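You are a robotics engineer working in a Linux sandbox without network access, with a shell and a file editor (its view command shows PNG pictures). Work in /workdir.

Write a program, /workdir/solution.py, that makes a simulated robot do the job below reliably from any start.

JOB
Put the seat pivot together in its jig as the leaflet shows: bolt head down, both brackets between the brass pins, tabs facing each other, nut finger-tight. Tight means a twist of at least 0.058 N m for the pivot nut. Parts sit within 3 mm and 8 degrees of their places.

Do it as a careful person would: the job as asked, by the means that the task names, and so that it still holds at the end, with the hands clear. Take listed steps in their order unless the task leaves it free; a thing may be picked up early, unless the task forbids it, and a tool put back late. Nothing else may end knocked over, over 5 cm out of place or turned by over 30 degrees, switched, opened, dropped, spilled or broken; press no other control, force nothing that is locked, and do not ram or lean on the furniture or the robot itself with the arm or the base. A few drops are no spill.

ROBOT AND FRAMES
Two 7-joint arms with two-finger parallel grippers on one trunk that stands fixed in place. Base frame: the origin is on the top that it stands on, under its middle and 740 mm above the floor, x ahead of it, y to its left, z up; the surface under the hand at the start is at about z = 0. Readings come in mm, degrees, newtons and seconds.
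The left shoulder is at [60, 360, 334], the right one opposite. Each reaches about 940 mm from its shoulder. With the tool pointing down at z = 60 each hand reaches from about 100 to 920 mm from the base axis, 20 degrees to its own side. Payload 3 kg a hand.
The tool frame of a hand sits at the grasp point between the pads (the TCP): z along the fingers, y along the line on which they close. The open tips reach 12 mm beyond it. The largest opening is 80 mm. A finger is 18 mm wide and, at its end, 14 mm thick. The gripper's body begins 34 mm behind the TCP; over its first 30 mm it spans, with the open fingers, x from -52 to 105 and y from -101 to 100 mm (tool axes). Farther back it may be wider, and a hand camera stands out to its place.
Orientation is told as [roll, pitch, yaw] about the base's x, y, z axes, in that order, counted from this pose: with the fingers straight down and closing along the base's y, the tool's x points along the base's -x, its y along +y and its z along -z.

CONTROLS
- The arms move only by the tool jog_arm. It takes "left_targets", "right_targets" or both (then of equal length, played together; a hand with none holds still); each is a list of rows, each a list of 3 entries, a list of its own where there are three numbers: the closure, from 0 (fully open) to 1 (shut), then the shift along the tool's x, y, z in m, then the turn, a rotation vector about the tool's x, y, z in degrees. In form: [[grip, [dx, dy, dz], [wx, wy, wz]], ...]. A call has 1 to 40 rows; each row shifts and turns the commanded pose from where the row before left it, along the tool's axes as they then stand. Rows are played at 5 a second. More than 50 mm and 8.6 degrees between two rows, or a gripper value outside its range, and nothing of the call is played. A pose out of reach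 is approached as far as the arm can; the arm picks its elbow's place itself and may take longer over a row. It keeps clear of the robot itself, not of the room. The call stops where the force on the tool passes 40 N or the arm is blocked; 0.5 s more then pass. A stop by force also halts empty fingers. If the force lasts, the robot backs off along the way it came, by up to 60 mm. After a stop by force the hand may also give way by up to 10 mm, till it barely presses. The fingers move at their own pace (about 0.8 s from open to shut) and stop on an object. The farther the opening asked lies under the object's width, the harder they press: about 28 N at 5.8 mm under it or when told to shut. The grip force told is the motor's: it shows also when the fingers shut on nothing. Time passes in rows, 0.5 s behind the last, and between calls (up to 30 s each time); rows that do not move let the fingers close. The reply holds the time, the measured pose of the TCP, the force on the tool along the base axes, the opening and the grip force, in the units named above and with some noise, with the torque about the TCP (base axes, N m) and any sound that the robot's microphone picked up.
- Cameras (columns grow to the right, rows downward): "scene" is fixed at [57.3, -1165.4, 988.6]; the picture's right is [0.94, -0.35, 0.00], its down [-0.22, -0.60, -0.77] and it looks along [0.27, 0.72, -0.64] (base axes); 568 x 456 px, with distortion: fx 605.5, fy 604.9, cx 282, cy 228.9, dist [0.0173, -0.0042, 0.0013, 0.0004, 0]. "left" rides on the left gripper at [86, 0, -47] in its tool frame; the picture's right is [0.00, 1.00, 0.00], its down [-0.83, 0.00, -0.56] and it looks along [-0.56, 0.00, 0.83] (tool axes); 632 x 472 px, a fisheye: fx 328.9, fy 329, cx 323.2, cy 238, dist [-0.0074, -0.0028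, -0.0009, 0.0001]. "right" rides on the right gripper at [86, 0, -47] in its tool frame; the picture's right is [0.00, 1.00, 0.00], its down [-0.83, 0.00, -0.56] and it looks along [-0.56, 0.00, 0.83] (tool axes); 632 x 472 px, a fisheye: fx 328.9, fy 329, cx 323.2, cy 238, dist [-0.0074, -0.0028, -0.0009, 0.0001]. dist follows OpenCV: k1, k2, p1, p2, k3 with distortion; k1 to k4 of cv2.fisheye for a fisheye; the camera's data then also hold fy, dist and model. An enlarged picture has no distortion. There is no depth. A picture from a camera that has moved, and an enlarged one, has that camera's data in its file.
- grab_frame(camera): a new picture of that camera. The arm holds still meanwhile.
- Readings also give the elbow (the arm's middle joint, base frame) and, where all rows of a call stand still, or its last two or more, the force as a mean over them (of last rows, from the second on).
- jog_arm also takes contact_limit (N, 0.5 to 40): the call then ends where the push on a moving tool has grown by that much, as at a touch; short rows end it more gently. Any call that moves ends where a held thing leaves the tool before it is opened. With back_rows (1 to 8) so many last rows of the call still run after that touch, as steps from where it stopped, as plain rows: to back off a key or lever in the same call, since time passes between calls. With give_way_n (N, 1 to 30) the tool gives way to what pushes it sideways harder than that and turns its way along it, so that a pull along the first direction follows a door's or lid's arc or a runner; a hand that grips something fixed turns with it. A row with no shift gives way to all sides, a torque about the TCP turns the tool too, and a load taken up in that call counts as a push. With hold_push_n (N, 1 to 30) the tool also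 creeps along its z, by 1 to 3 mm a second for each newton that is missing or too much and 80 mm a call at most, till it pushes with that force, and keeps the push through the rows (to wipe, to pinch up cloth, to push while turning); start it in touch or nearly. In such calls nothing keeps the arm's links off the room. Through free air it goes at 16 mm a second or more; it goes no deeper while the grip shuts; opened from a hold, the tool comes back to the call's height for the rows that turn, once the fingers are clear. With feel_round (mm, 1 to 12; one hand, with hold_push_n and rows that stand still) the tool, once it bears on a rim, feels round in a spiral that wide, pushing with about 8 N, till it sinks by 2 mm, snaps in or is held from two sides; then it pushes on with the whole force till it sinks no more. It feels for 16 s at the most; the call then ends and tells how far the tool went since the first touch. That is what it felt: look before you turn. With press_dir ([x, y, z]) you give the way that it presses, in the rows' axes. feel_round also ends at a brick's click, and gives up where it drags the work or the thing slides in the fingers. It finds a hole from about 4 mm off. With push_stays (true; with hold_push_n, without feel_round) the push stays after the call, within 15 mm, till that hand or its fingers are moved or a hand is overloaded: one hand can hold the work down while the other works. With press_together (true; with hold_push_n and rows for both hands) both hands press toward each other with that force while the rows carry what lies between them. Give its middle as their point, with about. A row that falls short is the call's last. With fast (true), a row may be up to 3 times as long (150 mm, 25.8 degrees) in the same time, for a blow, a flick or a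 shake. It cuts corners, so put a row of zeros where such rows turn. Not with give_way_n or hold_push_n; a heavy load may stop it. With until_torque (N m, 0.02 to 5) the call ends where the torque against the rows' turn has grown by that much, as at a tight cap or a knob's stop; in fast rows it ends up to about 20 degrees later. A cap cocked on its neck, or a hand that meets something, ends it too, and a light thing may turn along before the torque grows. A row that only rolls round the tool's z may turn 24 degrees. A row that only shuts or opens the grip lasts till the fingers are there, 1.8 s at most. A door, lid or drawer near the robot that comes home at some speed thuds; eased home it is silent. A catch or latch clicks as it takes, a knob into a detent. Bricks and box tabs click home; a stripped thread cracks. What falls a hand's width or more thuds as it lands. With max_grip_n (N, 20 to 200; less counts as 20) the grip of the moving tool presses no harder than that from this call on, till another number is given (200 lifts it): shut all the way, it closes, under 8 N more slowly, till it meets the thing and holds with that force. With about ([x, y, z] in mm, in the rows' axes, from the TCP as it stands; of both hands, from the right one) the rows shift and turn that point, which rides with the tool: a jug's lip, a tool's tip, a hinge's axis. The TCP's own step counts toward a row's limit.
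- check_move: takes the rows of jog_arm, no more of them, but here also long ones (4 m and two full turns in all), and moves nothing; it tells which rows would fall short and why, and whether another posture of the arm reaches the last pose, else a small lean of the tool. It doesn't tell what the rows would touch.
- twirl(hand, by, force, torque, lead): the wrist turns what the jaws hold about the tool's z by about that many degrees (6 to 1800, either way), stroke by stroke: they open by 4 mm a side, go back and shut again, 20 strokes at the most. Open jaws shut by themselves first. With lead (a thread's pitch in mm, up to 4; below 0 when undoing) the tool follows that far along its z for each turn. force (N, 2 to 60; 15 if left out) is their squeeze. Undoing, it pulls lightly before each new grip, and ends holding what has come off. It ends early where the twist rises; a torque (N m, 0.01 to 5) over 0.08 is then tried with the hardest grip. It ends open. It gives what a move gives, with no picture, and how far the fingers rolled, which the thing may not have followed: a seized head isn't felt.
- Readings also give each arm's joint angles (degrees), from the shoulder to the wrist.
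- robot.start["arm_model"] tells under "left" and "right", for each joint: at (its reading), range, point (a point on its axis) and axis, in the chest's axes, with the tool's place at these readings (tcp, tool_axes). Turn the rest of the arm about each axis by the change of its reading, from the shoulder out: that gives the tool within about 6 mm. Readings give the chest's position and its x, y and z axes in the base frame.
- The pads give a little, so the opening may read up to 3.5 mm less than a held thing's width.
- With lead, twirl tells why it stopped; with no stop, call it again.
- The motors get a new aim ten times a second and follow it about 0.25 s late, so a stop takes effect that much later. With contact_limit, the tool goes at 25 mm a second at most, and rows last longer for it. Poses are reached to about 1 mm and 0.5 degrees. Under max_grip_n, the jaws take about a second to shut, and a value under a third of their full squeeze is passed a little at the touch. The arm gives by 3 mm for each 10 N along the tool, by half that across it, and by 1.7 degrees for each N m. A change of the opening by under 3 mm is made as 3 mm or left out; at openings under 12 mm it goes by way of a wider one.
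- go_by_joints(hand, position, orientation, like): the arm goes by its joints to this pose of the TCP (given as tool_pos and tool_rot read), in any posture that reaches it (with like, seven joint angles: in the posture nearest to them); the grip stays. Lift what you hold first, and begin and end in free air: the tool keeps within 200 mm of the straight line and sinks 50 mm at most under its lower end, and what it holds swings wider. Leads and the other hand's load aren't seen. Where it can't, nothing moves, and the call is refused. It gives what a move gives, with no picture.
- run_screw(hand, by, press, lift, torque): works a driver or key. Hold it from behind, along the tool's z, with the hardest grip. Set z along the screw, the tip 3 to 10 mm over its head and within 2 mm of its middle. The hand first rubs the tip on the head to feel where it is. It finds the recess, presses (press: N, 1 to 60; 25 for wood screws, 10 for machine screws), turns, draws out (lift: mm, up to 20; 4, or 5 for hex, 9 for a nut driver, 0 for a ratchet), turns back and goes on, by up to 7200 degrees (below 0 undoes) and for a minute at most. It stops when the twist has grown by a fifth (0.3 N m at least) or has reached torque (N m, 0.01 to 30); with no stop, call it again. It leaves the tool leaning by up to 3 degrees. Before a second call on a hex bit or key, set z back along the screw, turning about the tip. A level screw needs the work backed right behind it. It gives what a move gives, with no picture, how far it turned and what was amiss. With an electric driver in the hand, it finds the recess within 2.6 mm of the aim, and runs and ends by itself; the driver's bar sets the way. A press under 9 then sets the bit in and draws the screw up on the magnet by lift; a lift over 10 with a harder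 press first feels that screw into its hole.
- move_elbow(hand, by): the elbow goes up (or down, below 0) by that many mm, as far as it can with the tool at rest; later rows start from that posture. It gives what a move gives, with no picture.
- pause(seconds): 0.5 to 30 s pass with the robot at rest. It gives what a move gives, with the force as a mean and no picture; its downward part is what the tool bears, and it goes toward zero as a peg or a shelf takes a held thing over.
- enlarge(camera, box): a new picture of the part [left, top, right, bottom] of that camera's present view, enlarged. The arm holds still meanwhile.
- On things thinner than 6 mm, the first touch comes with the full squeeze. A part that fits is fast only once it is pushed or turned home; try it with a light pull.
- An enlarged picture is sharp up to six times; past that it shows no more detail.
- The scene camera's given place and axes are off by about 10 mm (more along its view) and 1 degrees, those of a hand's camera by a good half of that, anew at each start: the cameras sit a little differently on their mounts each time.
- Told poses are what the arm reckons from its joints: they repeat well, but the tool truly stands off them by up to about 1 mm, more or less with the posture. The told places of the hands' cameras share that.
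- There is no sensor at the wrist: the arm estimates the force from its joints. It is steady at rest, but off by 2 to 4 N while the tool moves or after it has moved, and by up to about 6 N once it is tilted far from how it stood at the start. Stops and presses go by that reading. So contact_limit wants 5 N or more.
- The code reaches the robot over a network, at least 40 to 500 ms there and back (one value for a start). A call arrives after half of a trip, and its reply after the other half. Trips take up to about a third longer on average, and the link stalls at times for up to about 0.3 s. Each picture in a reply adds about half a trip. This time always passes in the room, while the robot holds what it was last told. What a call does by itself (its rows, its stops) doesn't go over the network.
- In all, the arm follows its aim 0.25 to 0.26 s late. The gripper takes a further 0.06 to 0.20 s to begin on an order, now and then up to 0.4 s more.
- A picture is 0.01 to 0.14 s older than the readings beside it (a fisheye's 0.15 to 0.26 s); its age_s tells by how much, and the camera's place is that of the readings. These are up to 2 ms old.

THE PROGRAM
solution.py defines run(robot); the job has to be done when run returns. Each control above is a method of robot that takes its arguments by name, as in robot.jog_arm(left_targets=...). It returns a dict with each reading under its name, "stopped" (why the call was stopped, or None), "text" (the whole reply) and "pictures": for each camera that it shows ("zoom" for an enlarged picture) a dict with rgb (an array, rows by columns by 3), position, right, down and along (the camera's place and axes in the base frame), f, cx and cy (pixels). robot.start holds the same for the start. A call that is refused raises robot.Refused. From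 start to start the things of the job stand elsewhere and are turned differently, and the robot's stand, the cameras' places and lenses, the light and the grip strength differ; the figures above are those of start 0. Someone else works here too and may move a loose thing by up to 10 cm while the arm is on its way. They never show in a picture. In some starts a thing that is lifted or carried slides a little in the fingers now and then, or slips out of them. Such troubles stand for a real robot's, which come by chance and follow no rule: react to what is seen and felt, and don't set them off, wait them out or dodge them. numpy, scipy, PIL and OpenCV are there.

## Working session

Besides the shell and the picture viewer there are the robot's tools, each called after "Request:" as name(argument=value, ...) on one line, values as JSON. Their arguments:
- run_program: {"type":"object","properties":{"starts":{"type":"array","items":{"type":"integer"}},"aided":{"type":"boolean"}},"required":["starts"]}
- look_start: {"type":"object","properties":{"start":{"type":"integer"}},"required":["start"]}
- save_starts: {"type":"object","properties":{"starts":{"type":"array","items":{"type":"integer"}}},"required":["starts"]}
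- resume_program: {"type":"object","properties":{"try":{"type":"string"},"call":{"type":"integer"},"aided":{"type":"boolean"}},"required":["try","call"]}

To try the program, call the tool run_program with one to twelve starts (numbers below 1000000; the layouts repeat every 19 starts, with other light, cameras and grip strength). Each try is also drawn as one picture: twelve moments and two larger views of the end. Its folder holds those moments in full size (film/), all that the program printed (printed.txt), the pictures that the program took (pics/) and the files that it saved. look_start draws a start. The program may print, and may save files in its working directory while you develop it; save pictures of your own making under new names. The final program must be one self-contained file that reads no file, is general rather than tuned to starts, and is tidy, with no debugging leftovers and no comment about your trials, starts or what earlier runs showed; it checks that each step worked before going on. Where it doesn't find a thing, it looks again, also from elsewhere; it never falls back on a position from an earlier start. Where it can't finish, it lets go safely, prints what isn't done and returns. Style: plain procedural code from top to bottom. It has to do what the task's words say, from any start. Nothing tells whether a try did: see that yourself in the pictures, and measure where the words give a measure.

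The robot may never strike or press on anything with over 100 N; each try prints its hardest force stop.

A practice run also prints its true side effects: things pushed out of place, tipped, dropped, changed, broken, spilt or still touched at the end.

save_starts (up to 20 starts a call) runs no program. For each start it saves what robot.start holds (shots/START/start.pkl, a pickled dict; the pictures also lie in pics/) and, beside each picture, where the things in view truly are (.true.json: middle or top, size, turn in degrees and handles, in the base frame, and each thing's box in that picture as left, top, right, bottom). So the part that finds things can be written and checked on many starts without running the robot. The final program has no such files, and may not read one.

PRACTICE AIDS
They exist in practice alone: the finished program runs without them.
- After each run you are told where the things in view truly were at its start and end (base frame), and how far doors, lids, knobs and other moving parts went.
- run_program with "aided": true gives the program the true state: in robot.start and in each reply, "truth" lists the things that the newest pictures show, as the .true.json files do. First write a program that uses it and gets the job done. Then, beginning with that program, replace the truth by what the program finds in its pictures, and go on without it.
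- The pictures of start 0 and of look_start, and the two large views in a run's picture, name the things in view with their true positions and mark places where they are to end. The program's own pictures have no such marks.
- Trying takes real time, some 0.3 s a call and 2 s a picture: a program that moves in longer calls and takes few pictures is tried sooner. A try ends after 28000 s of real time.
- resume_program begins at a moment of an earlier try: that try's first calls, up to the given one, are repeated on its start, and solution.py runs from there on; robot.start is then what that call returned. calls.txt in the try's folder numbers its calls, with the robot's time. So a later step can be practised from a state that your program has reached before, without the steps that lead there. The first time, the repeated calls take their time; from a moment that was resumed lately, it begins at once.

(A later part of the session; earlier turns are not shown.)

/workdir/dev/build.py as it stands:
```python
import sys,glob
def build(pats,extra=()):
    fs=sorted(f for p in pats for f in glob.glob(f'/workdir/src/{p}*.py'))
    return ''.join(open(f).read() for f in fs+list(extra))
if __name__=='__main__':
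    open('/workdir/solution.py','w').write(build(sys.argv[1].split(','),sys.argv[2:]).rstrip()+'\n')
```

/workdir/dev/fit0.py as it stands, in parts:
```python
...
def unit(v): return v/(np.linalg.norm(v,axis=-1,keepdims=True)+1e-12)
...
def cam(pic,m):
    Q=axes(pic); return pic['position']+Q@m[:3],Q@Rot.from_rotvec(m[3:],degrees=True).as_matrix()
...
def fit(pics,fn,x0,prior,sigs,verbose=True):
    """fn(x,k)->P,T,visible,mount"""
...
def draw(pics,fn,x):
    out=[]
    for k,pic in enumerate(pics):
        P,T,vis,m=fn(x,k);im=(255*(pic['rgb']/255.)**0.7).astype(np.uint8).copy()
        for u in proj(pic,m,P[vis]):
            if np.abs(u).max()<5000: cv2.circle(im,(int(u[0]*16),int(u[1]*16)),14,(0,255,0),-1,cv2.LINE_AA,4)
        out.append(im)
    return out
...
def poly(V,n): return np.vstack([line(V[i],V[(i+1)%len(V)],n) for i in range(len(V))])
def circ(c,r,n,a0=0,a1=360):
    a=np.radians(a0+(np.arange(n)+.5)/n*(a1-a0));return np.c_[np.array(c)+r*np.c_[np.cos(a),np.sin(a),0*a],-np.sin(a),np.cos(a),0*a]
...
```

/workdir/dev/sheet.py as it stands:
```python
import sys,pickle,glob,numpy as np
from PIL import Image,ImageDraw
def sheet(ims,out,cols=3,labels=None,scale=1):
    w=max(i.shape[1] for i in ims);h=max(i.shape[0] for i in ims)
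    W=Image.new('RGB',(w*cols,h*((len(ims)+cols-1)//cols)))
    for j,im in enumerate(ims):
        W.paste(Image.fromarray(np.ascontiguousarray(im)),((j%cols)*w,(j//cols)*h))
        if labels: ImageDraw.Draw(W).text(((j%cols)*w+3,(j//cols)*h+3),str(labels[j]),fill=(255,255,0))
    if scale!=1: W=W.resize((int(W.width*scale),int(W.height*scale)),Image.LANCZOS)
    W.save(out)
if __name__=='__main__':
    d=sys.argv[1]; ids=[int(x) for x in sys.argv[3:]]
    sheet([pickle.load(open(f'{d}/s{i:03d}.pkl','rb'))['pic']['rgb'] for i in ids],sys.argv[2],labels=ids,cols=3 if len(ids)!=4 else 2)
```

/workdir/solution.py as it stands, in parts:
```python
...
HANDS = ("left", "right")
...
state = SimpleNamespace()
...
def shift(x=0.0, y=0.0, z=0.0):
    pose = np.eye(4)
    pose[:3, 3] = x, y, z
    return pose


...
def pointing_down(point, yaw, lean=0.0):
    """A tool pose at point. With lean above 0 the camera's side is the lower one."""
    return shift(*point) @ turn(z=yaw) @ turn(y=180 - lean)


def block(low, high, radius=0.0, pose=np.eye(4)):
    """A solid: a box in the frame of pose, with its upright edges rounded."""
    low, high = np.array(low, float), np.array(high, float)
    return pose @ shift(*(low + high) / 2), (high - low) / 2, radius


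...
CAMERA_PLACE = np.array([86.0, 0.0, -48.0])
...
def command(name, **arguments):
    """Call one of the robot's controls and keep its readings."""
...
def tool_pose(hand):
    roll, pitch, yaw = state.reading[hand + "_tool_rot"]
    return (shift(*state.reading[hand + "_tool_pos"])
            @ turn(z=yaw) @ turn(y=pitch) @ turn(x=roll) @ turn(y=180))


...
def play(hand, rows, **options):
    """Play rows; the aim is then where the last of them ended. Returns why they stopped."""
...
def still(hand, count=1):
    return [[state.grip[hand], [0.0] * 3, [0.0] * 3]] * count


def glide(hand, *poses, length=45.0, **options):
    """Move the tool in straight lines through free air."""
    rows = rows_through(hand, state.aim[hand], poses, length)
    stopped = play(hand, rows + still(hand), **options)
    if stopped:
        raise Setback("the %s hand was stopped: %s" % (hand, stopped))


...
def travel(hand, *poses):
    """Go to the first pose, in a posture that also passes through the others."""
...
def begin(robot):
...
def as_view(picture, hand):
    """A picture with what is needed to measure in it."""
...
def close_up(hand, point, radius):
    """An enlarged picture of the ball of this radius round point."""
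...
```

```bash
cd /workdir; cat > dev/lg.py <<'E'
import pickle,glob,sys,numpy as np
from types import SimpleNamespace
sys.path.insert(0,'/workdir/dev')
from sheet import sheet
def load(run):
    L,T=pickle.load(open(f'/workdir/runs/{run}/log.pkl','rb'))
    return [(t,SimpleNamespace(maps={},**v)) for t,v in L],T
E
python3 -c "
import sys;sys.path.insert(0,'dev')
from lg import *
L,T=load('005_start3')
sheet([v.rgb for t,v in L[:12]],'v/a.png',6,scale=0.5)
sheet([v.rgb for t,v in L[12:]],'v/b.png',6,scale=0.5)
print([round(v.focal[0]) for t,v in L])
"
```

```text
[329, 645, 721, 329, 646, 718, 329, 645, 719, 329, 644, 719, 702, 670, 704, 670, 2358, 2358, 2358, 2358, 2358, 1410, 1440, 2311, 2323, 2354, 2304, 2358]
```

View /workdir/v/a.png

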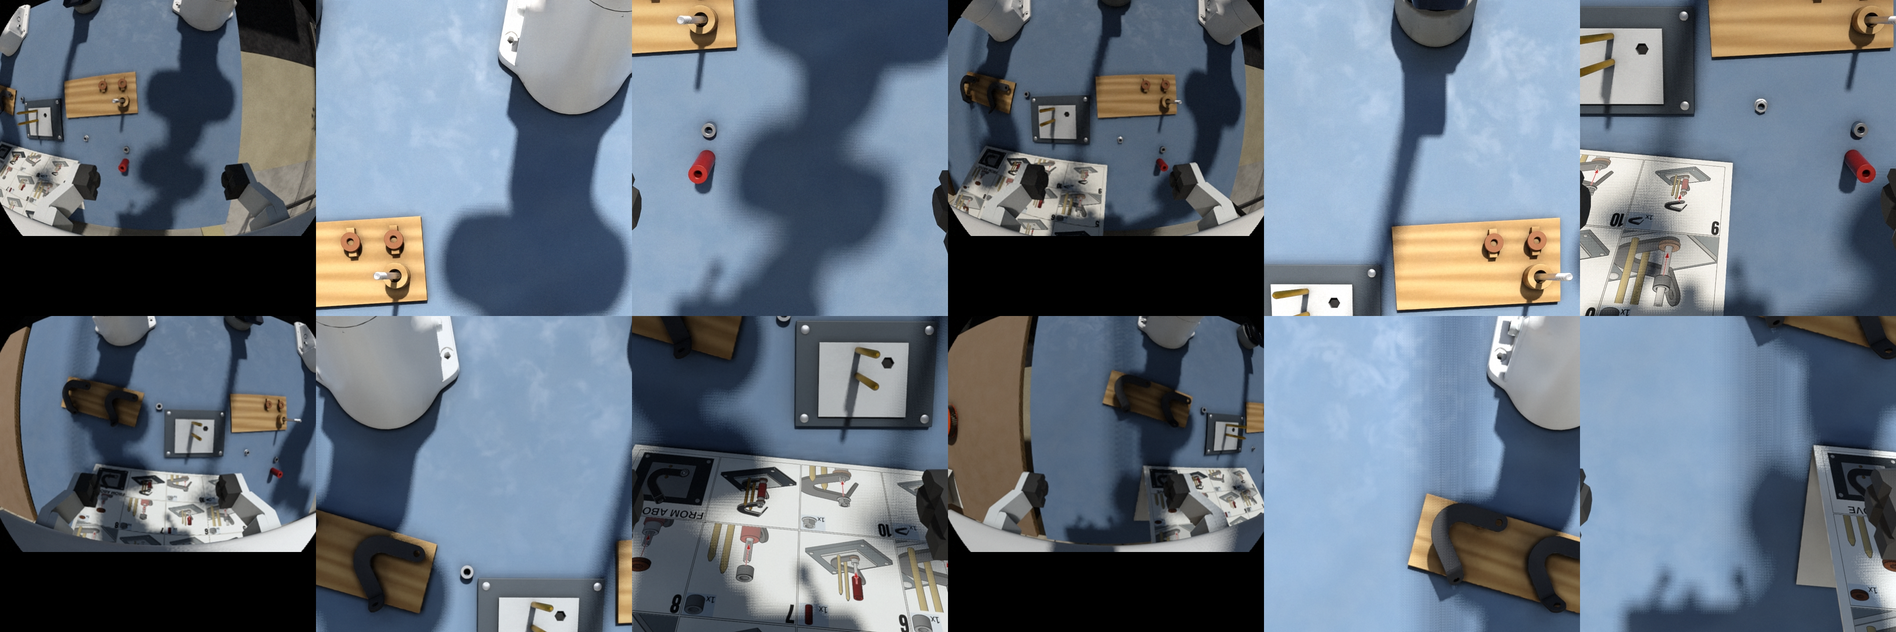

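View /workdir/v/b.png

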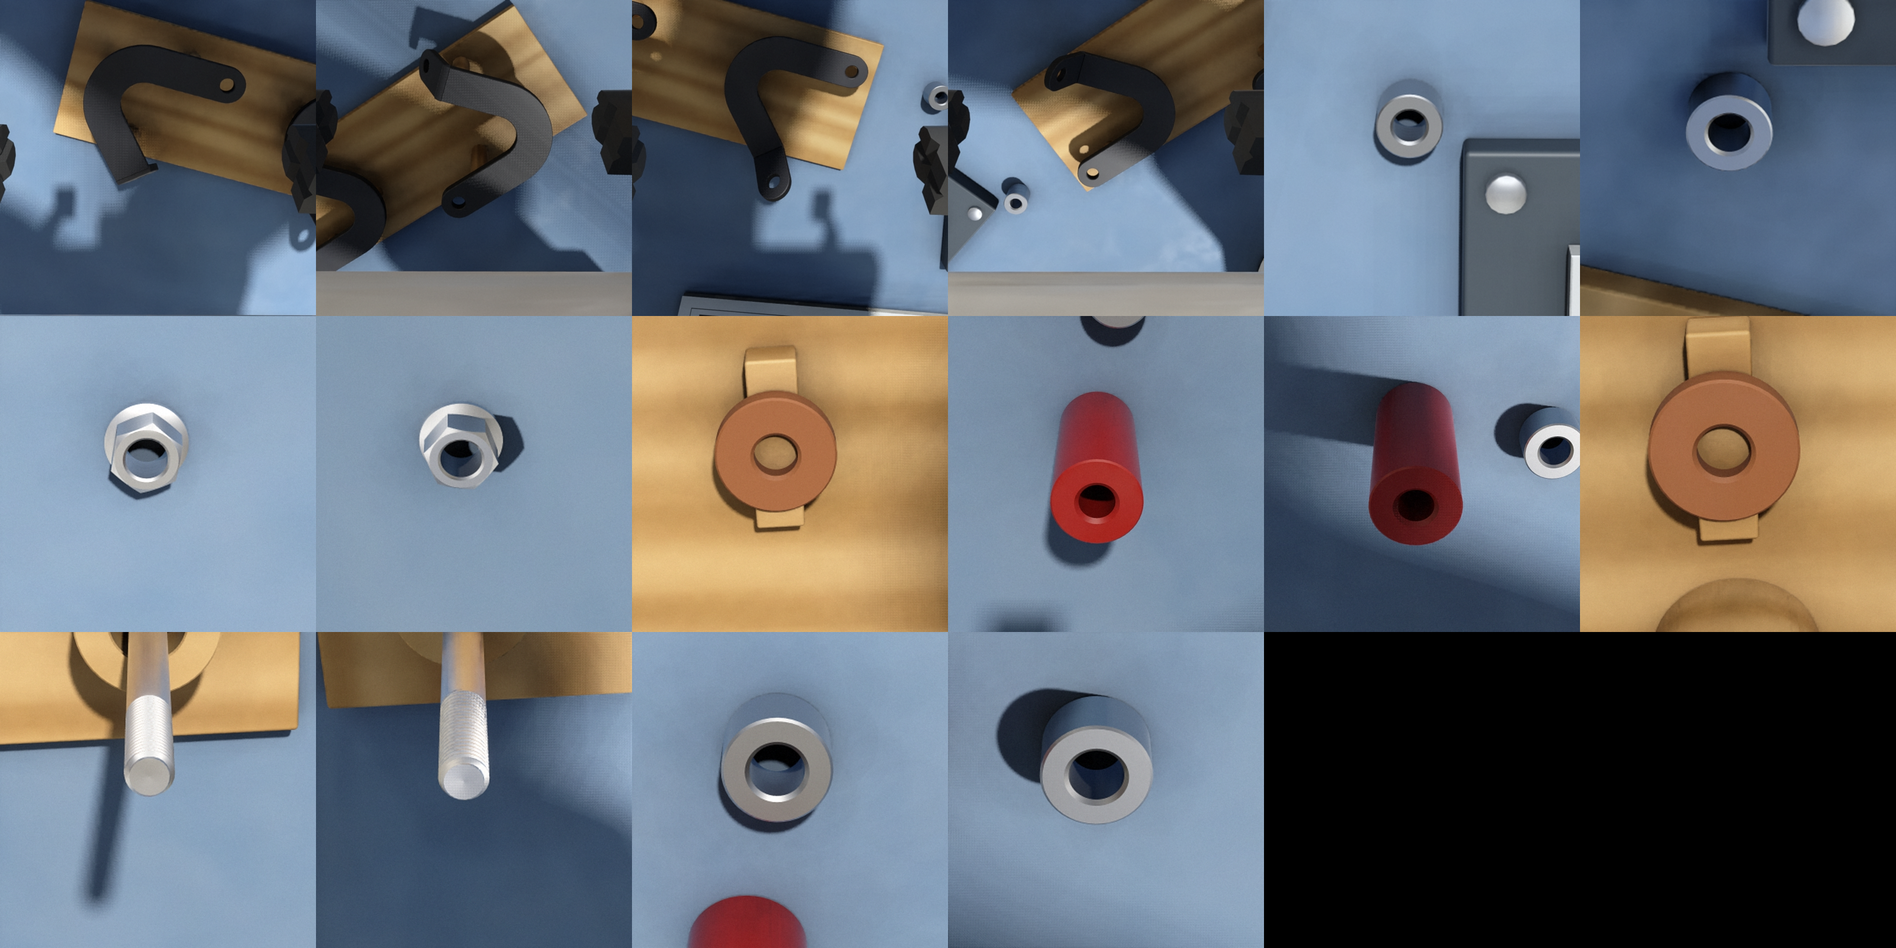

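```bash
cd /workdir/dev; cat > m_rings.py <<'E'
from fit0 import *; from tri import L; from sheet import sheet
import sys
m=np.load('m_right.npy'); out=[]
def go(name,pics,c0,circles,extra=None,e0=(),m=m,mp=0):
    # circles: (r,z,side) side 0 all,1 near only,-1 far only
    x0=list(c0)+[v for c in circles for v in c[:2]]+list(e0)+list(m); n=len(circles)
    pr=[3,3]+[.4,.4]*n+[5]*len(e0)+[mp*5]*3+[mp*.1]*3
    def fn(x,k):
        C=cam(pics[k],x[-6:])[0];E=[];V=[]
        for i,c in enumerate(circles):
            e=circ([x[0],x[1],x[3+2*i]],x[2+2*i],40);E.append(e);o=((e[:,:2]-x[:2])*unit(C[:2]-x[:2])).sum(1)/x[2+2*i]
            V.append(o*c[2]>=(0.2 if c[2] else -1))
        if extra: e=extra(x,C);E.append(e);V.append(np.ones(len(e),bool))
        E=np.vstack(E);return E[:,:3],E[:,3:],np.concatenate(V),x[-6:]
    p1=np.array(pr,float);p1[2:2+2*n]=0
    x,_=fit(pics,fn,x0,p1,[40,30,30,20,20,20,12,12,12,8,8,8,5,5,5],False)
    x,sd=fit(pics,fn,x,pr,[4,4,3,3,3,2,2,2,1.5,1.5,1.5,1.5])
    print(name,x[:2].round(2),x[2:2+2*n].reshape(-1,2).round(2).tolist(),x[2+2*n:].round(2)); out.extend(draw(pics,fn,x)[:2])
go('spacer',[L(i) for i in(17,20,23)],(186,-79),[(9,10.6,0),(8.5,11,0),(5.2,11,0),(4.3,10.2,-1),(9,0.4,1)])
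go('tube',[L(i) for i in(18,21,24)],(144,-134),[(11,47.6,0),(10.6,48,1),(5.3,48,0),(4.3,47,-1),(11,0.4,1)])
def hexa(x,C): return poly([[x[0]+7.5*np.cos(np.radians(x[-8]+60*i)),x[1]+7.5*np.sin(np.radians(x[-8]+60*i)),8.4+x[-7]/10] for i in range(6)],4)
go('nut',[L(i) for i in(16,22)],(187,-136),[(6.4,9,0),(4.7,9,0),(4.1,8.5,-1),(8.5,1.2,1),(8.5,0,1)],hexa,(7,0))
ml=np.zeros(6)
go('washer',[L(i) for i in(26,29,32)],(303,189),[(12,20.2,0),(11.7,20.5,1),(5.1,20.5,0),(4.3,19.8,-1),(12,16.3,1)],m=ml,mp=1)
sheet(out,'../v/a.png',4,scale=0.7)
E
python3 m_rings.py
```

```text
[(0.73, 0.47), (0.7, 0.79), (0.46, 1.34)]
spacer [185.76 -78.97] [[8.83, 10.6], [8.8, 10.6], [5.05, 11.15], [4.41, 10.14], [8.87, 0.15]] [4.02 1.25 3.71 0.7  0.05 0.23]
[(0.44, 1.3), (0.76, 0.37), (0.79, 0.52)]
tube [ 144.08 -133.93] [[10.96, 47.62], [10.96, 47.64], [5.39, 48.14], [4.29, 47.27], [11.02, 0.43]] [4.02 1.25 3.71 0.7  0.05 0.23]
[(0.44, 1.18), (0.5, 1.02)]
nut [ 186.61 -136.32] [[6.45, 8.92], [4.46, 9.36], [4.07, 8.53], [8.75, 1.16], [8.64, 0.3]] [5.25 2.67 4.02 1.25 3.71 0.7  0.05 0.23]
[(0.63, 0.37), (0.66, 0.39), (0.7, 0.46)]
washer [303.5  188.45] [[12.09, 20.12], [12.12, 20.28], [5.06, 20.64], [4.36, 19.8], [12.11, 16.44]] [-0.53  0.13  9.75 -0.12  0.14 -0.5 ]
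```

View /workdir/v/a.png

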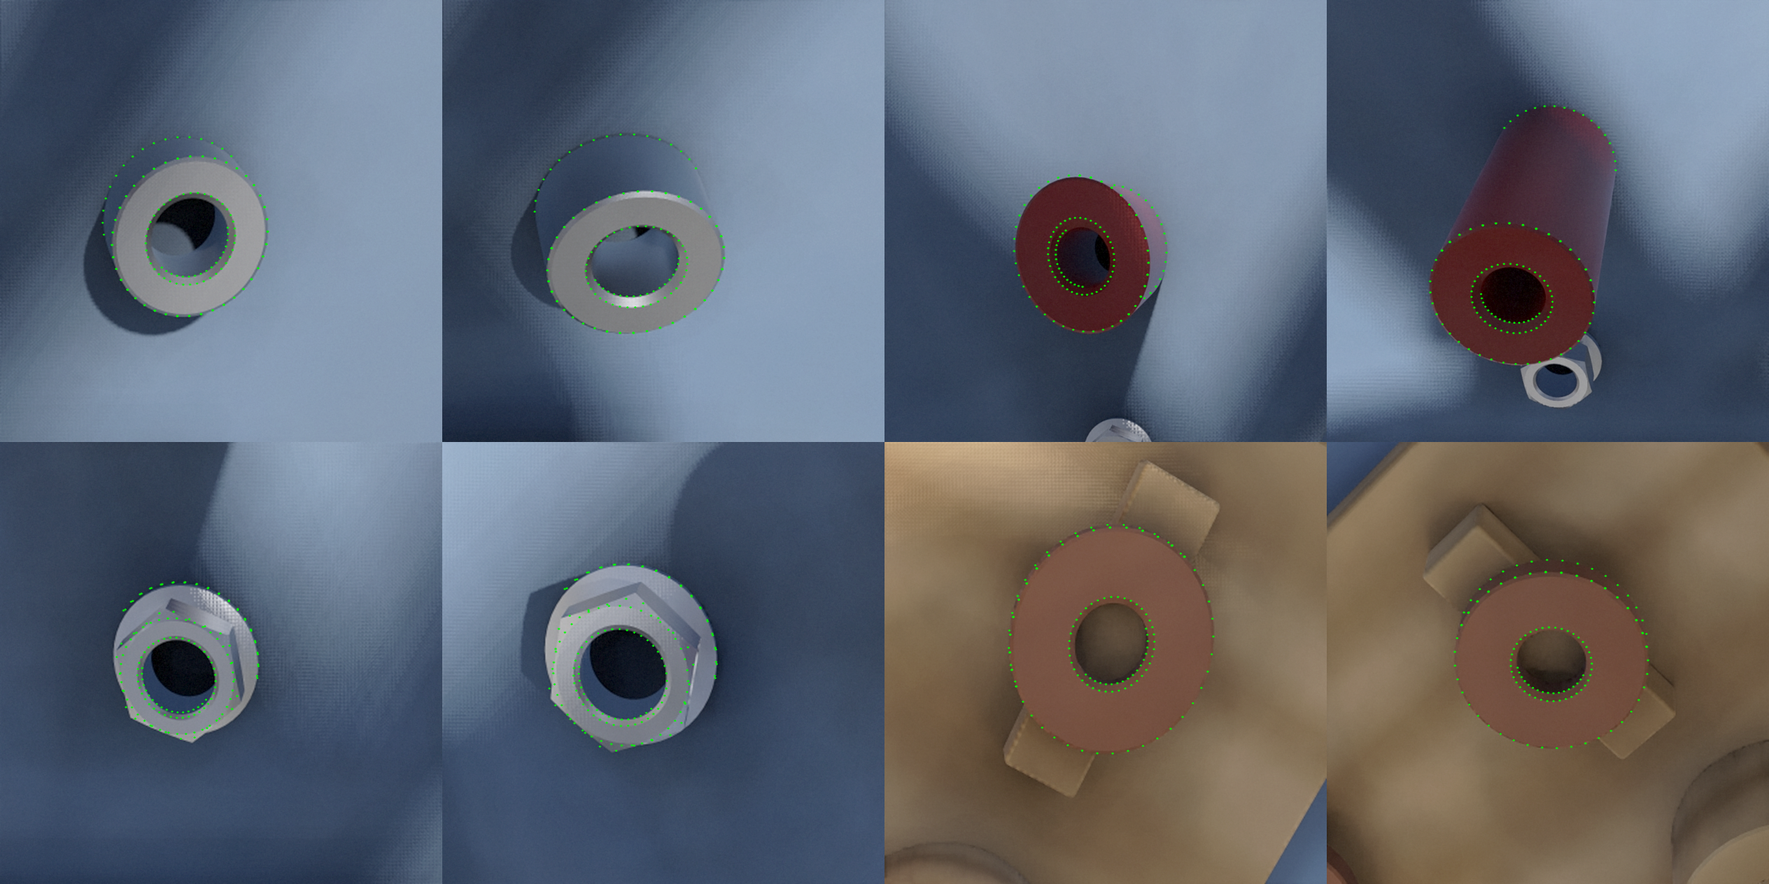

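```bash
cd /workdir
cat > dev/collect0.py <<'E'
import pickle,time
SOLIDS={'zone':[block((380,-500,0),(790,200,270))]}
LOG=[]
def keep(v,tag):
    LOG.append((tag,{k:x for k,x in vars(v).items() if k!='maps'}))
def run(robot):
    begin(robot); T={}
    for h in HANDS: glide(h,shift(z=430-tool_pose(h)[2,3])@tool_pose(h))
    state.things=[SimpleNamespace(kind='zone',pose=np.eye(4))]
    for h,ys in(('left',(230,-20)),('right',(-250,-540))):
        for y in ys:
            pose=pointing_down((330,y,440),0,-28)@shift(*-CAMERA_PLACE)
            travel(h,pose); play(h,still(h))
            r=command('enlarge',camera=h,box=[105,21,535,451]); keep(as_view(r['pictures']['zoom'],h),'wide')
            T.update({(t['name'],tuple(t['centre'])):t for t in r['truth']})
            for x in(210,480): keep(close_up(h,np.array([x,y,0.]),170),'survey')
    pickle.dump((LOG,list(T.values())),open('log.pkl','wb'))
E
python3 dev/build.py 0,1,2,30 dev/collect0.py
```

```text
(no output)
```

Request:
run_program(starts=[0,1,2,3,4,5,6,7,8,9], aided=true)

```text
start 0: the program ran to its end; ended at 25 s after 26 calls; force stops 0; side effects: none; picture: runs/006_start0/film.png
truly, at the start (base frame, mm): pivot bolt middle [423.0, 205.0, 58.0], turned -94.0 degrees; lower hinge bracket middle [416.0, -353.0, 36.0], turned -80.0 degrees; leather pivot washer middle [377.0, 208.0, 18.0], turned -94.0 degrees; pivot spacer middle [535.0, 169.0, 6.0], turned 146.0 degrees; pivot tube middle [304.0, 93.0, 24.0], turned -1.0 degrees; pivot spacer middle [232.0, 190.0, 6.0], turned -70.0 degrees; leather pivot washer middle [373.0, 153.0, 18.0], turned -94.0 degrees; upper hinge bracket middle [448.0, -540.0, 14.0], turned 157.0 degrees; pivot nut middle [282.0, -31.0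, 5.0], turned 153.0 degrees; leaflet middle [625.0, -211.0, 133.0], turned -83.0 degrees; hardware board middle [398.0, 131.0, 15.0], turned -94.0 degrees
truly, at the end (base frame, mm): pivot bolt middle [423.0, 205.0, 58.0], turned -94.0 degrees; lower hinge bracket middle [416.0, -353.0, 36.0], turned -80.0 degrees; leather pivot washer middle [377.0, 208.0, 18.0], turned -94.0 degrees; pivot spacer middle [535.0, 169.0, 6.0], turned 146.0 degrees; pivot tube middle [304.0, 93.0, 24.0], turned -1.0 degrees; pivot spacer middle [232.0, 190.0, 6.0], turned -70.0 degrees; leather pivot washer middle [373.0, 153.0, 18.0], turned -94.0 degrees; upper hinge bracket middle [448.0, -540.0, 14.0], turned 157.0 degrees; pivot nut middle [282.0, -31.0, 5.0], turned 153.0 degrees; bracket rest middle [418.0, -423.0, 21.0], turned -80.0 degrees

start 1: the program ran to its end; ended at 23 s after 26 calls; force stops 0; side effects: none; picture: runs/006_start1/film.png
truly, at the start (base frame, mm): pivot bolt middle [345.0, 169.0, 58.0], turned -116.0 degrees; lower hinge bracket middle [246.0, -337.0, 36.0], turned -107.0 degrees; leather pivot washer middle [303.0, 189.0, 18.0], turned -116.0 degrees; pivot spacer middle [241.0, 311.0, 6.0], turned 7.0 degrees; pivot tube middle [144.0, -134.0, 24.0], turned -67.0 degrees; pivot spacer middle [186.0, -79.0, 6.0], turned -89.0 degrees; leather pivot washer middle [280.0, 140.0, 18.0], turned -116.0 degrees; upper hinge bracket middle [189.0, -561.0, 4.0], turned 49.0 degrees; pivot nut middle [187.0, -136.0, 5.0], turned 7.0 degrees; leaflet middle [487.0, -266.0, 133.0], turned -92.0 degrees; hardware board middle [294.0, 110.0, 15.0], turned -116.0 degrees
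truly, at the end (base frame, mm): pivot bolt middle [345.0, 169.0, 58.0], turned -116.0 degrees; lower hinge bracket middle [246.0, -337.0, 36.0], turned -107.0 degrees; leather pivot washer middle [303.0, 189.0, 18.0], turned -116.0 degrees; pivot spacer middle [241.0, 311.0, 6.0], turned 7.0 degrees; pivot tube middle [144.0, -134.0, 24.0], turned -67.0 degrees; pivot spacer middle [186.0, -79.0, 6.0], turned -89.0 degrees; leather pivot washer middle [280.0, 140.0, 18.0], turned -116.0 degrees; upper hinge bracket middle [189.0, -561.0, 4.0], turned 49.0 degrees; pivot nut middle [187.0, -136.0, 5.0], turned 7.0 degrees; leaflet middle [487.0, -266.0, 133.0], turned -92.0 degrees; bracket rest middle [216.0, -400.0, 21.0], turned -107.0 degrees

start 2: the program ran to its end; ended at 29 s after 26 calls; force stops 0; side effects: none; picture: runs/006_start2/film.png
truly, at the start (base frame, mm): pivot bolt middle [240.0, 185.0, 58.0], turned -63.0 degrees; lower hinge bracket middle [307.0, -368.0, 36.0], turned -103.0 degrees; leather pivot washer middle [199.0, 164.0, 18.0], turned -63.0 degrees; pivot spacer middle [310.0, 97.0, 14.0], turned 8.0 degrees; pivot tube middle [432.0, -191.0, 11.0], turned -87.0 degrees; pivot spacer middle [392.0, 38.0, 6.0], turned 79.0 degrees; leather pivot washer middle [224.0, 115.0, 18.0], turned -63.0 degrees; upper hinge bracket middle [285.0, -521.0, 10.0], turned 118.0 degrees; pivot nut middle [409.0, -27.0, 5.0], turned -131.0 degrees; leaflet middle [586.0, -179.0, 133.0], turned -89.0 degrees
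truly, at the end (base frame, mm): pivot bolt middle [240.0, 185.0, 58.0], turned -63.0 degrees; lower hinge bracket middle [307.0, -368.0, 36.0], turned -103.0 degrees; leather pivot washer middle [199.0, 164.0, 18.0], turned -63.0 degrees; pivot spacer middle [310.0, 97.0, 14.0], turned 8.0 degrees; pivot tube middle [432.0, -191.0, 11.0], turned -87.0 degrees; pivot spacer middle [392.0, 38.0, 6.0], turned 79.0 degrees; leather pivot washer middle [224.0, 115.0, 18.0], turned -63.0 degrees; upper hinge bracket middle [285.0, -521.0, 10.0], turned 118.0 degrees; pivot nut middle [409.0, -27.0, 5.0], turned -131.0 degrees; bracket rest middle [281.0, -433.0, 21.0], turned -103.0 degrees

start 3: the program ran to its end; ended at 35 s after 26 calls; force stops 0; side effects: none; picture: runs/006_start3/film.png
truly, at the start (base frame, mm): pivot bolt middle [335.0, 134.0, 58.0], turned -87.0 degrees; lower hinge bracket middle [318.0, -361.0, 36.0], turned -105.0 degrees; leather pivot washer middle [289.0, 132.0, 18.0], turned -87.0 degrees; pivot spacer middle [312.0, -254.0, 6.0], turned 118.0 degrees; pivot tube middle [509.0, 130.0, 24.0], turned 135.0 degrees; pivot spacer middle [470.0, 135.0, 6.0], turned 179.0 degrees; leather pivot washer middle [292.0, 77.0, 18.0], turned -87.0 degrees; upper hinge bracket middle [283.0, -486.0, 31.0], turned -105.0 degrees; pivot nut middle [441.0, 12.0, 5.0], turned -9.0 degrees; leaflet middle [591.0, -241.0, 133.0], turned -95.0 degrees; hardware board middle [319.0, 58.0, 15.0], turned -87.0 degrees
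truly, at the end (base frame, mm): pivot bolt middle [335.0, 134.0, 58.0], turned -87.0 degrees; lower hinge bracket middle [318.0, -361.0, 36.0], turned -105.0 degrees; leather pivot washer middle [289.0, 132.0, 18.0], turned -87.0 degrees; pivot spacer middle [312.0, -254.0, 6.0], turned 118.0 degrees; pivot tube middle [509.0, 130.0, 24.0], turned 135.0 degrees; pivot spacer middle [470.0, 135.0, 6.0], turned 179.0 degrees; leather pivot washer middle [292.0, 77.0, 18.0], turned -87.0 degrees; upper hinge bracket middle [283.0, -486.0, 31.0], turned -105.0 degrees; pivot nut middle [441.0, 12.0, 5.0], turned -9.0 degrees; bracket rest middle [290.0, -425.0, 21.0], turned -105.0 degrees

start 4: the program ran to its end; ended at 23 s after 26 calls; force stops 0; side effects: none; picture: runs/006_start4/film.png
truly, at the start (base frame, mm): pivot bolt middle [390.0, 195.0, 58.0], turned -90.0 degrees; lower hinge bracket middle [440.0, -341.0, 36.0], turned -71.0 degrees; leather pivot washer middle [344.0, 195.0, 18.0], turned -90.0 degrees; pivot spacer middle [432.0, 292.0, 6.0], turned -171.0 degrees; pivot tube middle [208.0, 12.0, 24.0], turned -71.0 degrees; pivot spacer middle [220.0, -149.0, 6.0], turned 80.0 degrees; leather pivot washer middle [344.0, 140.0, 18.0], turned -90.0 degrees; upper hinge bracket middle [513.0, -537.0, 8.0], turned -1.0 degrees; pivot nut middle [280.0, -49.0, 5.0], turned 56.0 degrees; leaflet middle [658.0, -198.0, 133.0], turned -89.0 degrees; hardware board middle [370.0, 120.0, 15.0], turned -90.0 degrees
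truly, at the end (base frame, mm): pivot bolt middle [390.0, 195.0, 58.0], turned -90.0 degrees; lower hinge bracket middle [440.0, -341.0, 36.0], turned -71.0 degrees; leather pivot washer middle [344.0, 195.0, 18.0], turned -90.0 degrees; pivot spacer middle [432.0, 292.0, 6.0], turned -171.0 degrees; pivot tube middle [208.0, 12.0, 24.0], turned -71.0 degrees; pivot spacer middle [220.0, -149.0, 6.0], turned 80.0 degrees; leather pivot washer middle [344.0, 140.0, 18.0], turned -90.0 degrees; upper hinge bracket middle [513.0, -537.0, 8.0], turned -1.0 degrees; pivot nut middle [280.0, -49.0, 5.0], turned 56.0 degrees; bracket rest middle [454.0, -410.0, 21.0], turned -71.0 degrees

start 5: the program ran to its end; ended at 28 s after 26 calls; force stops 0; side effects: none; picture: runs/006_start5/film.png
truly, at the start (base frame, mm): pivot bolt middle [236.0, 174.0, 58.0], turned -62.0 degrees; lower hinge bracket middle [370.0, -349.0, 36.0], turned -102.0 degrees; leather pivot washer middle [196.0, 153.0, 18.0], turned -62.0 degrees; pivot spacer middle [285.0, -189.0, 6.0], turned -171.0 degrees; pivot tube middle [462.0, -109.0, 24.0], turned 0.0 degrees; pivot spacer middle [460.0, -20.0, 6.0], turned 132.0 degrees; leather pivot washer middle [221.0, 104.0, 18.0], turned -62.0 degrees; upper hinge bracket middle [314.0, -536.0, 8.0], turned -50.0 degrees; pivot nut middle [313.0, 33.0, 13.0], turned -140.0 degrees; leaflet middle [621.0, -56.0, 133.0], turned -81.0 degrees
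truly, at the end (base frame, mm): pivot bolt middle [236.0, 174.0, 58.0], turned -62.0 degrees; lower hinge bracket middle [370.0, -349.0, 36.0], turned -102.0 degrees; leather pivot washer middle [196.0, 153.0, 18.0], turned -62.0 degrees; pivot spacer middle [285.0, -189.0, 6.0], turned -171.0 degrees; pivot tube middle [462.0, -109.0, 24.0], turned 0.0 degrees; pivot spacer middle [460.0, -20.0, 6.0], turned 132.0 degrees; leather pivot washer middle [221.0, 104.0, 18.0], turned -62.0 degrees; upper hinge bracket middle [314.0, -536.0, 8.0], turned -50.0 degrees; pivot nut middle [313.0, 33.0, 13.0], turned -140.0 degrees; bracket rest middle [345.0, -415.0, 21.0], turned -102.0 degrees

start 6: the program ran to its end; ended at 27 s after 25 calls; force stops 0; side effects: none; picture: runs/006_start6/film.png
truly, at the start (base frame, mm): pivot bolt middle [291.0, 81.0, 58.0], turned -106.0 degrees; lower hinge bracket middle [389.0, -347.0, 36.0], turned -107.0 degrees; leather pivot washer middle [247.0, 94.0, 18.0], turned -106.0 degrees; pivot spacer middle [191.0, -95.0, 9.0], turned -17.0 degrees; pivot tube middle [484.0, -139.0, 11.0], turned 90.0 degrees; pivot spacer middle [501.0, 147.0, 6.0], turned -3.0 degrees; leather pivot washer middle [231.0, 42.0, 18.0], turned -106.0 degrees; upper hinge bracket middle [360.0, -476.0, 7.0], turned 60.0 degrees; pivot nut middle [258.0, -45.0, 13.0], turned -106.0 degrees; leaflet middle [604.0, -200.0, 133.0], turned -93.0 degrees; bracket rest middle [359.0, -410.0, 21.0], turned -107.0 degrees
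truly, at the end (base frame, mm): pivot bolt middle [291.0, 81.0, 58.0], turned -106.0 degrees; lower hinge bracket middle [389.0, -347.0, 36.0], turned -107.0 degrees; leather pivot washer middle [247.0, 94.0, 18.0], turned -106.0 degrees; pivot spacer middle [191.0, -95.0, 9.0], turned -17.0 degrees; pivot tube middle [484.0, -139.0, 11.0], turned 90.0 degrees; pivot spacer middle [501.0, 147.0, 6.0], turned -3.0 degrees; leather pivot washer middle [231.0, 42.0, 18.0], turned -106.0 degrees; upper hinge bracket middle [360.0, -476.0, 7.0], turned 60.0 degrees; pivot nut middle [258.0, -45.0, 13.0], turned -106.0 degrees; bracket rest middle [359.0, -410.0, 21.0], turned -107.0 degrees

start 7: the program ran to its end; ended at 31 s after 26 calls; force stops 0; side effects: none; picture: runs/006_start7/film.png
truly, at the start (base frame, mm): pivot bolt middle [284.0, 225.0, 58.0], turned -81.0 degrees; lower hinge bracket middle [351.0, -316.0, 36.0], turned -97.0 degrees; leather pivot washer middle [239.0, 217.0, 18.0], turned -81.0 degrees; pivot spacer middle [426.0, 165.0, 6.0], turned -161.0 degrees; pivot tube middle [427.0, 74.0, 24.0], turned -155.0 degrees; pivot spacer middle [545.0, 157.0, 6.0], turned 107.0 degrees; leather pivot washer middle [248.0, 163.0, 18.0], turned -81.0 degrees; upper hinge bracket middle [343.0, -449.0, 11.0], turned 27.0 degrees; pivot nut middle [320.0, 53.0, 13.0], turned 39.0 degrees; leaflet middle [661.0, -92.0, 133.0], turned -88.0 degrees
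truly, at the end (base frame, mm): pivot bolt middle [284.0, 225.0, 58.0], turned -81.0 degrees; lower hinge bracket middle [351.0, -316.0, 36.0], turned -97.0 degrees; leather pivot washer middle [239.0, 217.0, 18.0], turned -81.0 degrees; pivot spacer middle [426.0, 165.0, 6.0], turned -161.0 degrees; pivot tube middle [427.0, 74.0, 24.0], turned -155.0 degrees; pivot spacer middle [545.0, 157.0, 6.0], turned 107.0 degrees; leather pivot washer middle [248.0, 163.0, 18.0], turned -81.0 degrees; upper hinge bracket middle [343.0, -449.0, 11.0], turned 27.0 degrees; pivot nut middle [320.0, 53.0, 13.0], turned 39.0 degrees; bracket rest middle [333.0, -384.0, 21.0], turned -97.0 degrees

start 8: the program ran to its end; ended at 24 s after 25 calls; force stops 0; side effects: none; picture: runs/006_start8/film.png
truly, at the start (base frame, mm): pivot bolt middle [327.0, 118.0, 58.0], turned -60.0 degrees; lower hinge bracket middle [333.0, -399.0, 36.0], turned -94.0 degrees; leather pivot washer middle [287.0, 95.0, 18.0], turned -60.0 degrees; pivot spacer middle [241.0, -171.0, 6.0], turned 10.0 degrees; pivot tube middle [388.0, -142.0, 34.0], turned 124.0 degrees; pivot spacer middle [475.0, -119.0, 6.0], turned -55.0 degrees; leather pivot washer middle [314.0, 47.0, 18.0], turned -60.0 degrees; upper hinge bracket middle [352.0, -608.0, 6.0], turned 152.0 degrees; pivot nut middle [395.0, 7.0, 13.0], turned -60.0 degrees; leaflet middle [618.0, -166.0, 133.0], turned -96.0 degrees; hardware board middle [347.0, 43.0, 15.0], turned -60.0 degrees
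truly, at the end (base frame, mm): pivot bolt middle [327.0, 118.0, 58.0], turned -60.0 degrees; lower hinge bracket middle [333.0, -399.0, 36.0], turned -94.0 degrees; leather pivot washer middle [287.0, 95.0, 18.0], turned -60.0 degrees; pivot spacer middle [241.0, -171.0, 6.0], turned 10.0 degrees; pivot tube middle [388.0, -142.0, 34.0], turned 124.0 degrees; pivot spacer middle [475.0, -119.0, 6.0], turned -55.0 degrees; leather pivot washer middle [314.0, 47.0, 18.0], turned -60.0 degrees; upper hinge bracket middle [352.0, -608.0, 6.0], turned 152.0 degrees; pivot nut middle [395.0, 7.0, 13.0], turned -60.0 degrees; bracket rest middle [318.0, -468.0, 21.0], turned -94.0 degrees

start 9: the program ran to its end; ended at 30 s after 26 calls; force stops 0; side effects: none; picture: runs/006_start9/film.png
truly, at the start (base frame, mm): pivot bolt middle [267.0, 292.0, 58.0], turned -69.0 degrees; lower hinge bracket middle [276.0, -300.0, 36.0], turned -110.0 degrees; leather pivot washer middle [225.0, 275.0, 18.0], turned -69.0 degrees; pivot spacer middle [447.0, -45.0, 6.0], turned -77.0 degrees; pivot tube middle [283.0, -64.0, 34.0], turned -60.0 degrees; pivot spacer middle [449.0, 75.0, 6.0], turned -135.0 degrees; leather pivot washer middle [245.0, 224.0, 18.0], turned -69.0 degrees; upper hinge bracket middle [216.0, -498.0, 7.0], turned 112.0 degrees; pivot nut middle [367.0, 27.0, 5.0], turned -98.0 degrees; leaflet middle [586.0, -138.0, 133.0], turned -93.0 degrees; hardware board middle [276.0, 215.0, 15.0], turned -69.0 degrees
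truly, at the end (base frame, mm): pivot bolt middle [267.0, 292.0, 58.0], turned -69.0 degrees; lower hinge bracket middle [276.0, -300.0, 36.0], turned -110.0 degrees; leather pivot washer middle [225.0, 275.0, 18.0], turned -69.0 degrees; pivot spacer middle [447.0, -45.0, 6.0], turned -77.0 degrees; pivot tube middle [283.0, -64.0, 34.0], turned -60.0 degrees; pivot spacer middle [449.0, 75.0, 6.0], turned -135.0 degrees; leather pivot washer middle [245.0, 224.0, 18.0], turned -69.0 degrees; upper hinge bracket middle [216.0, -498.0, 7.0], turned 112.0 degrees; pivot nut middle [367.0, 27.0, 5.0], turned -98.0 degrees; bracket rest middle [243.0, -361.0, 21.0], turned -110.0 degrees
```

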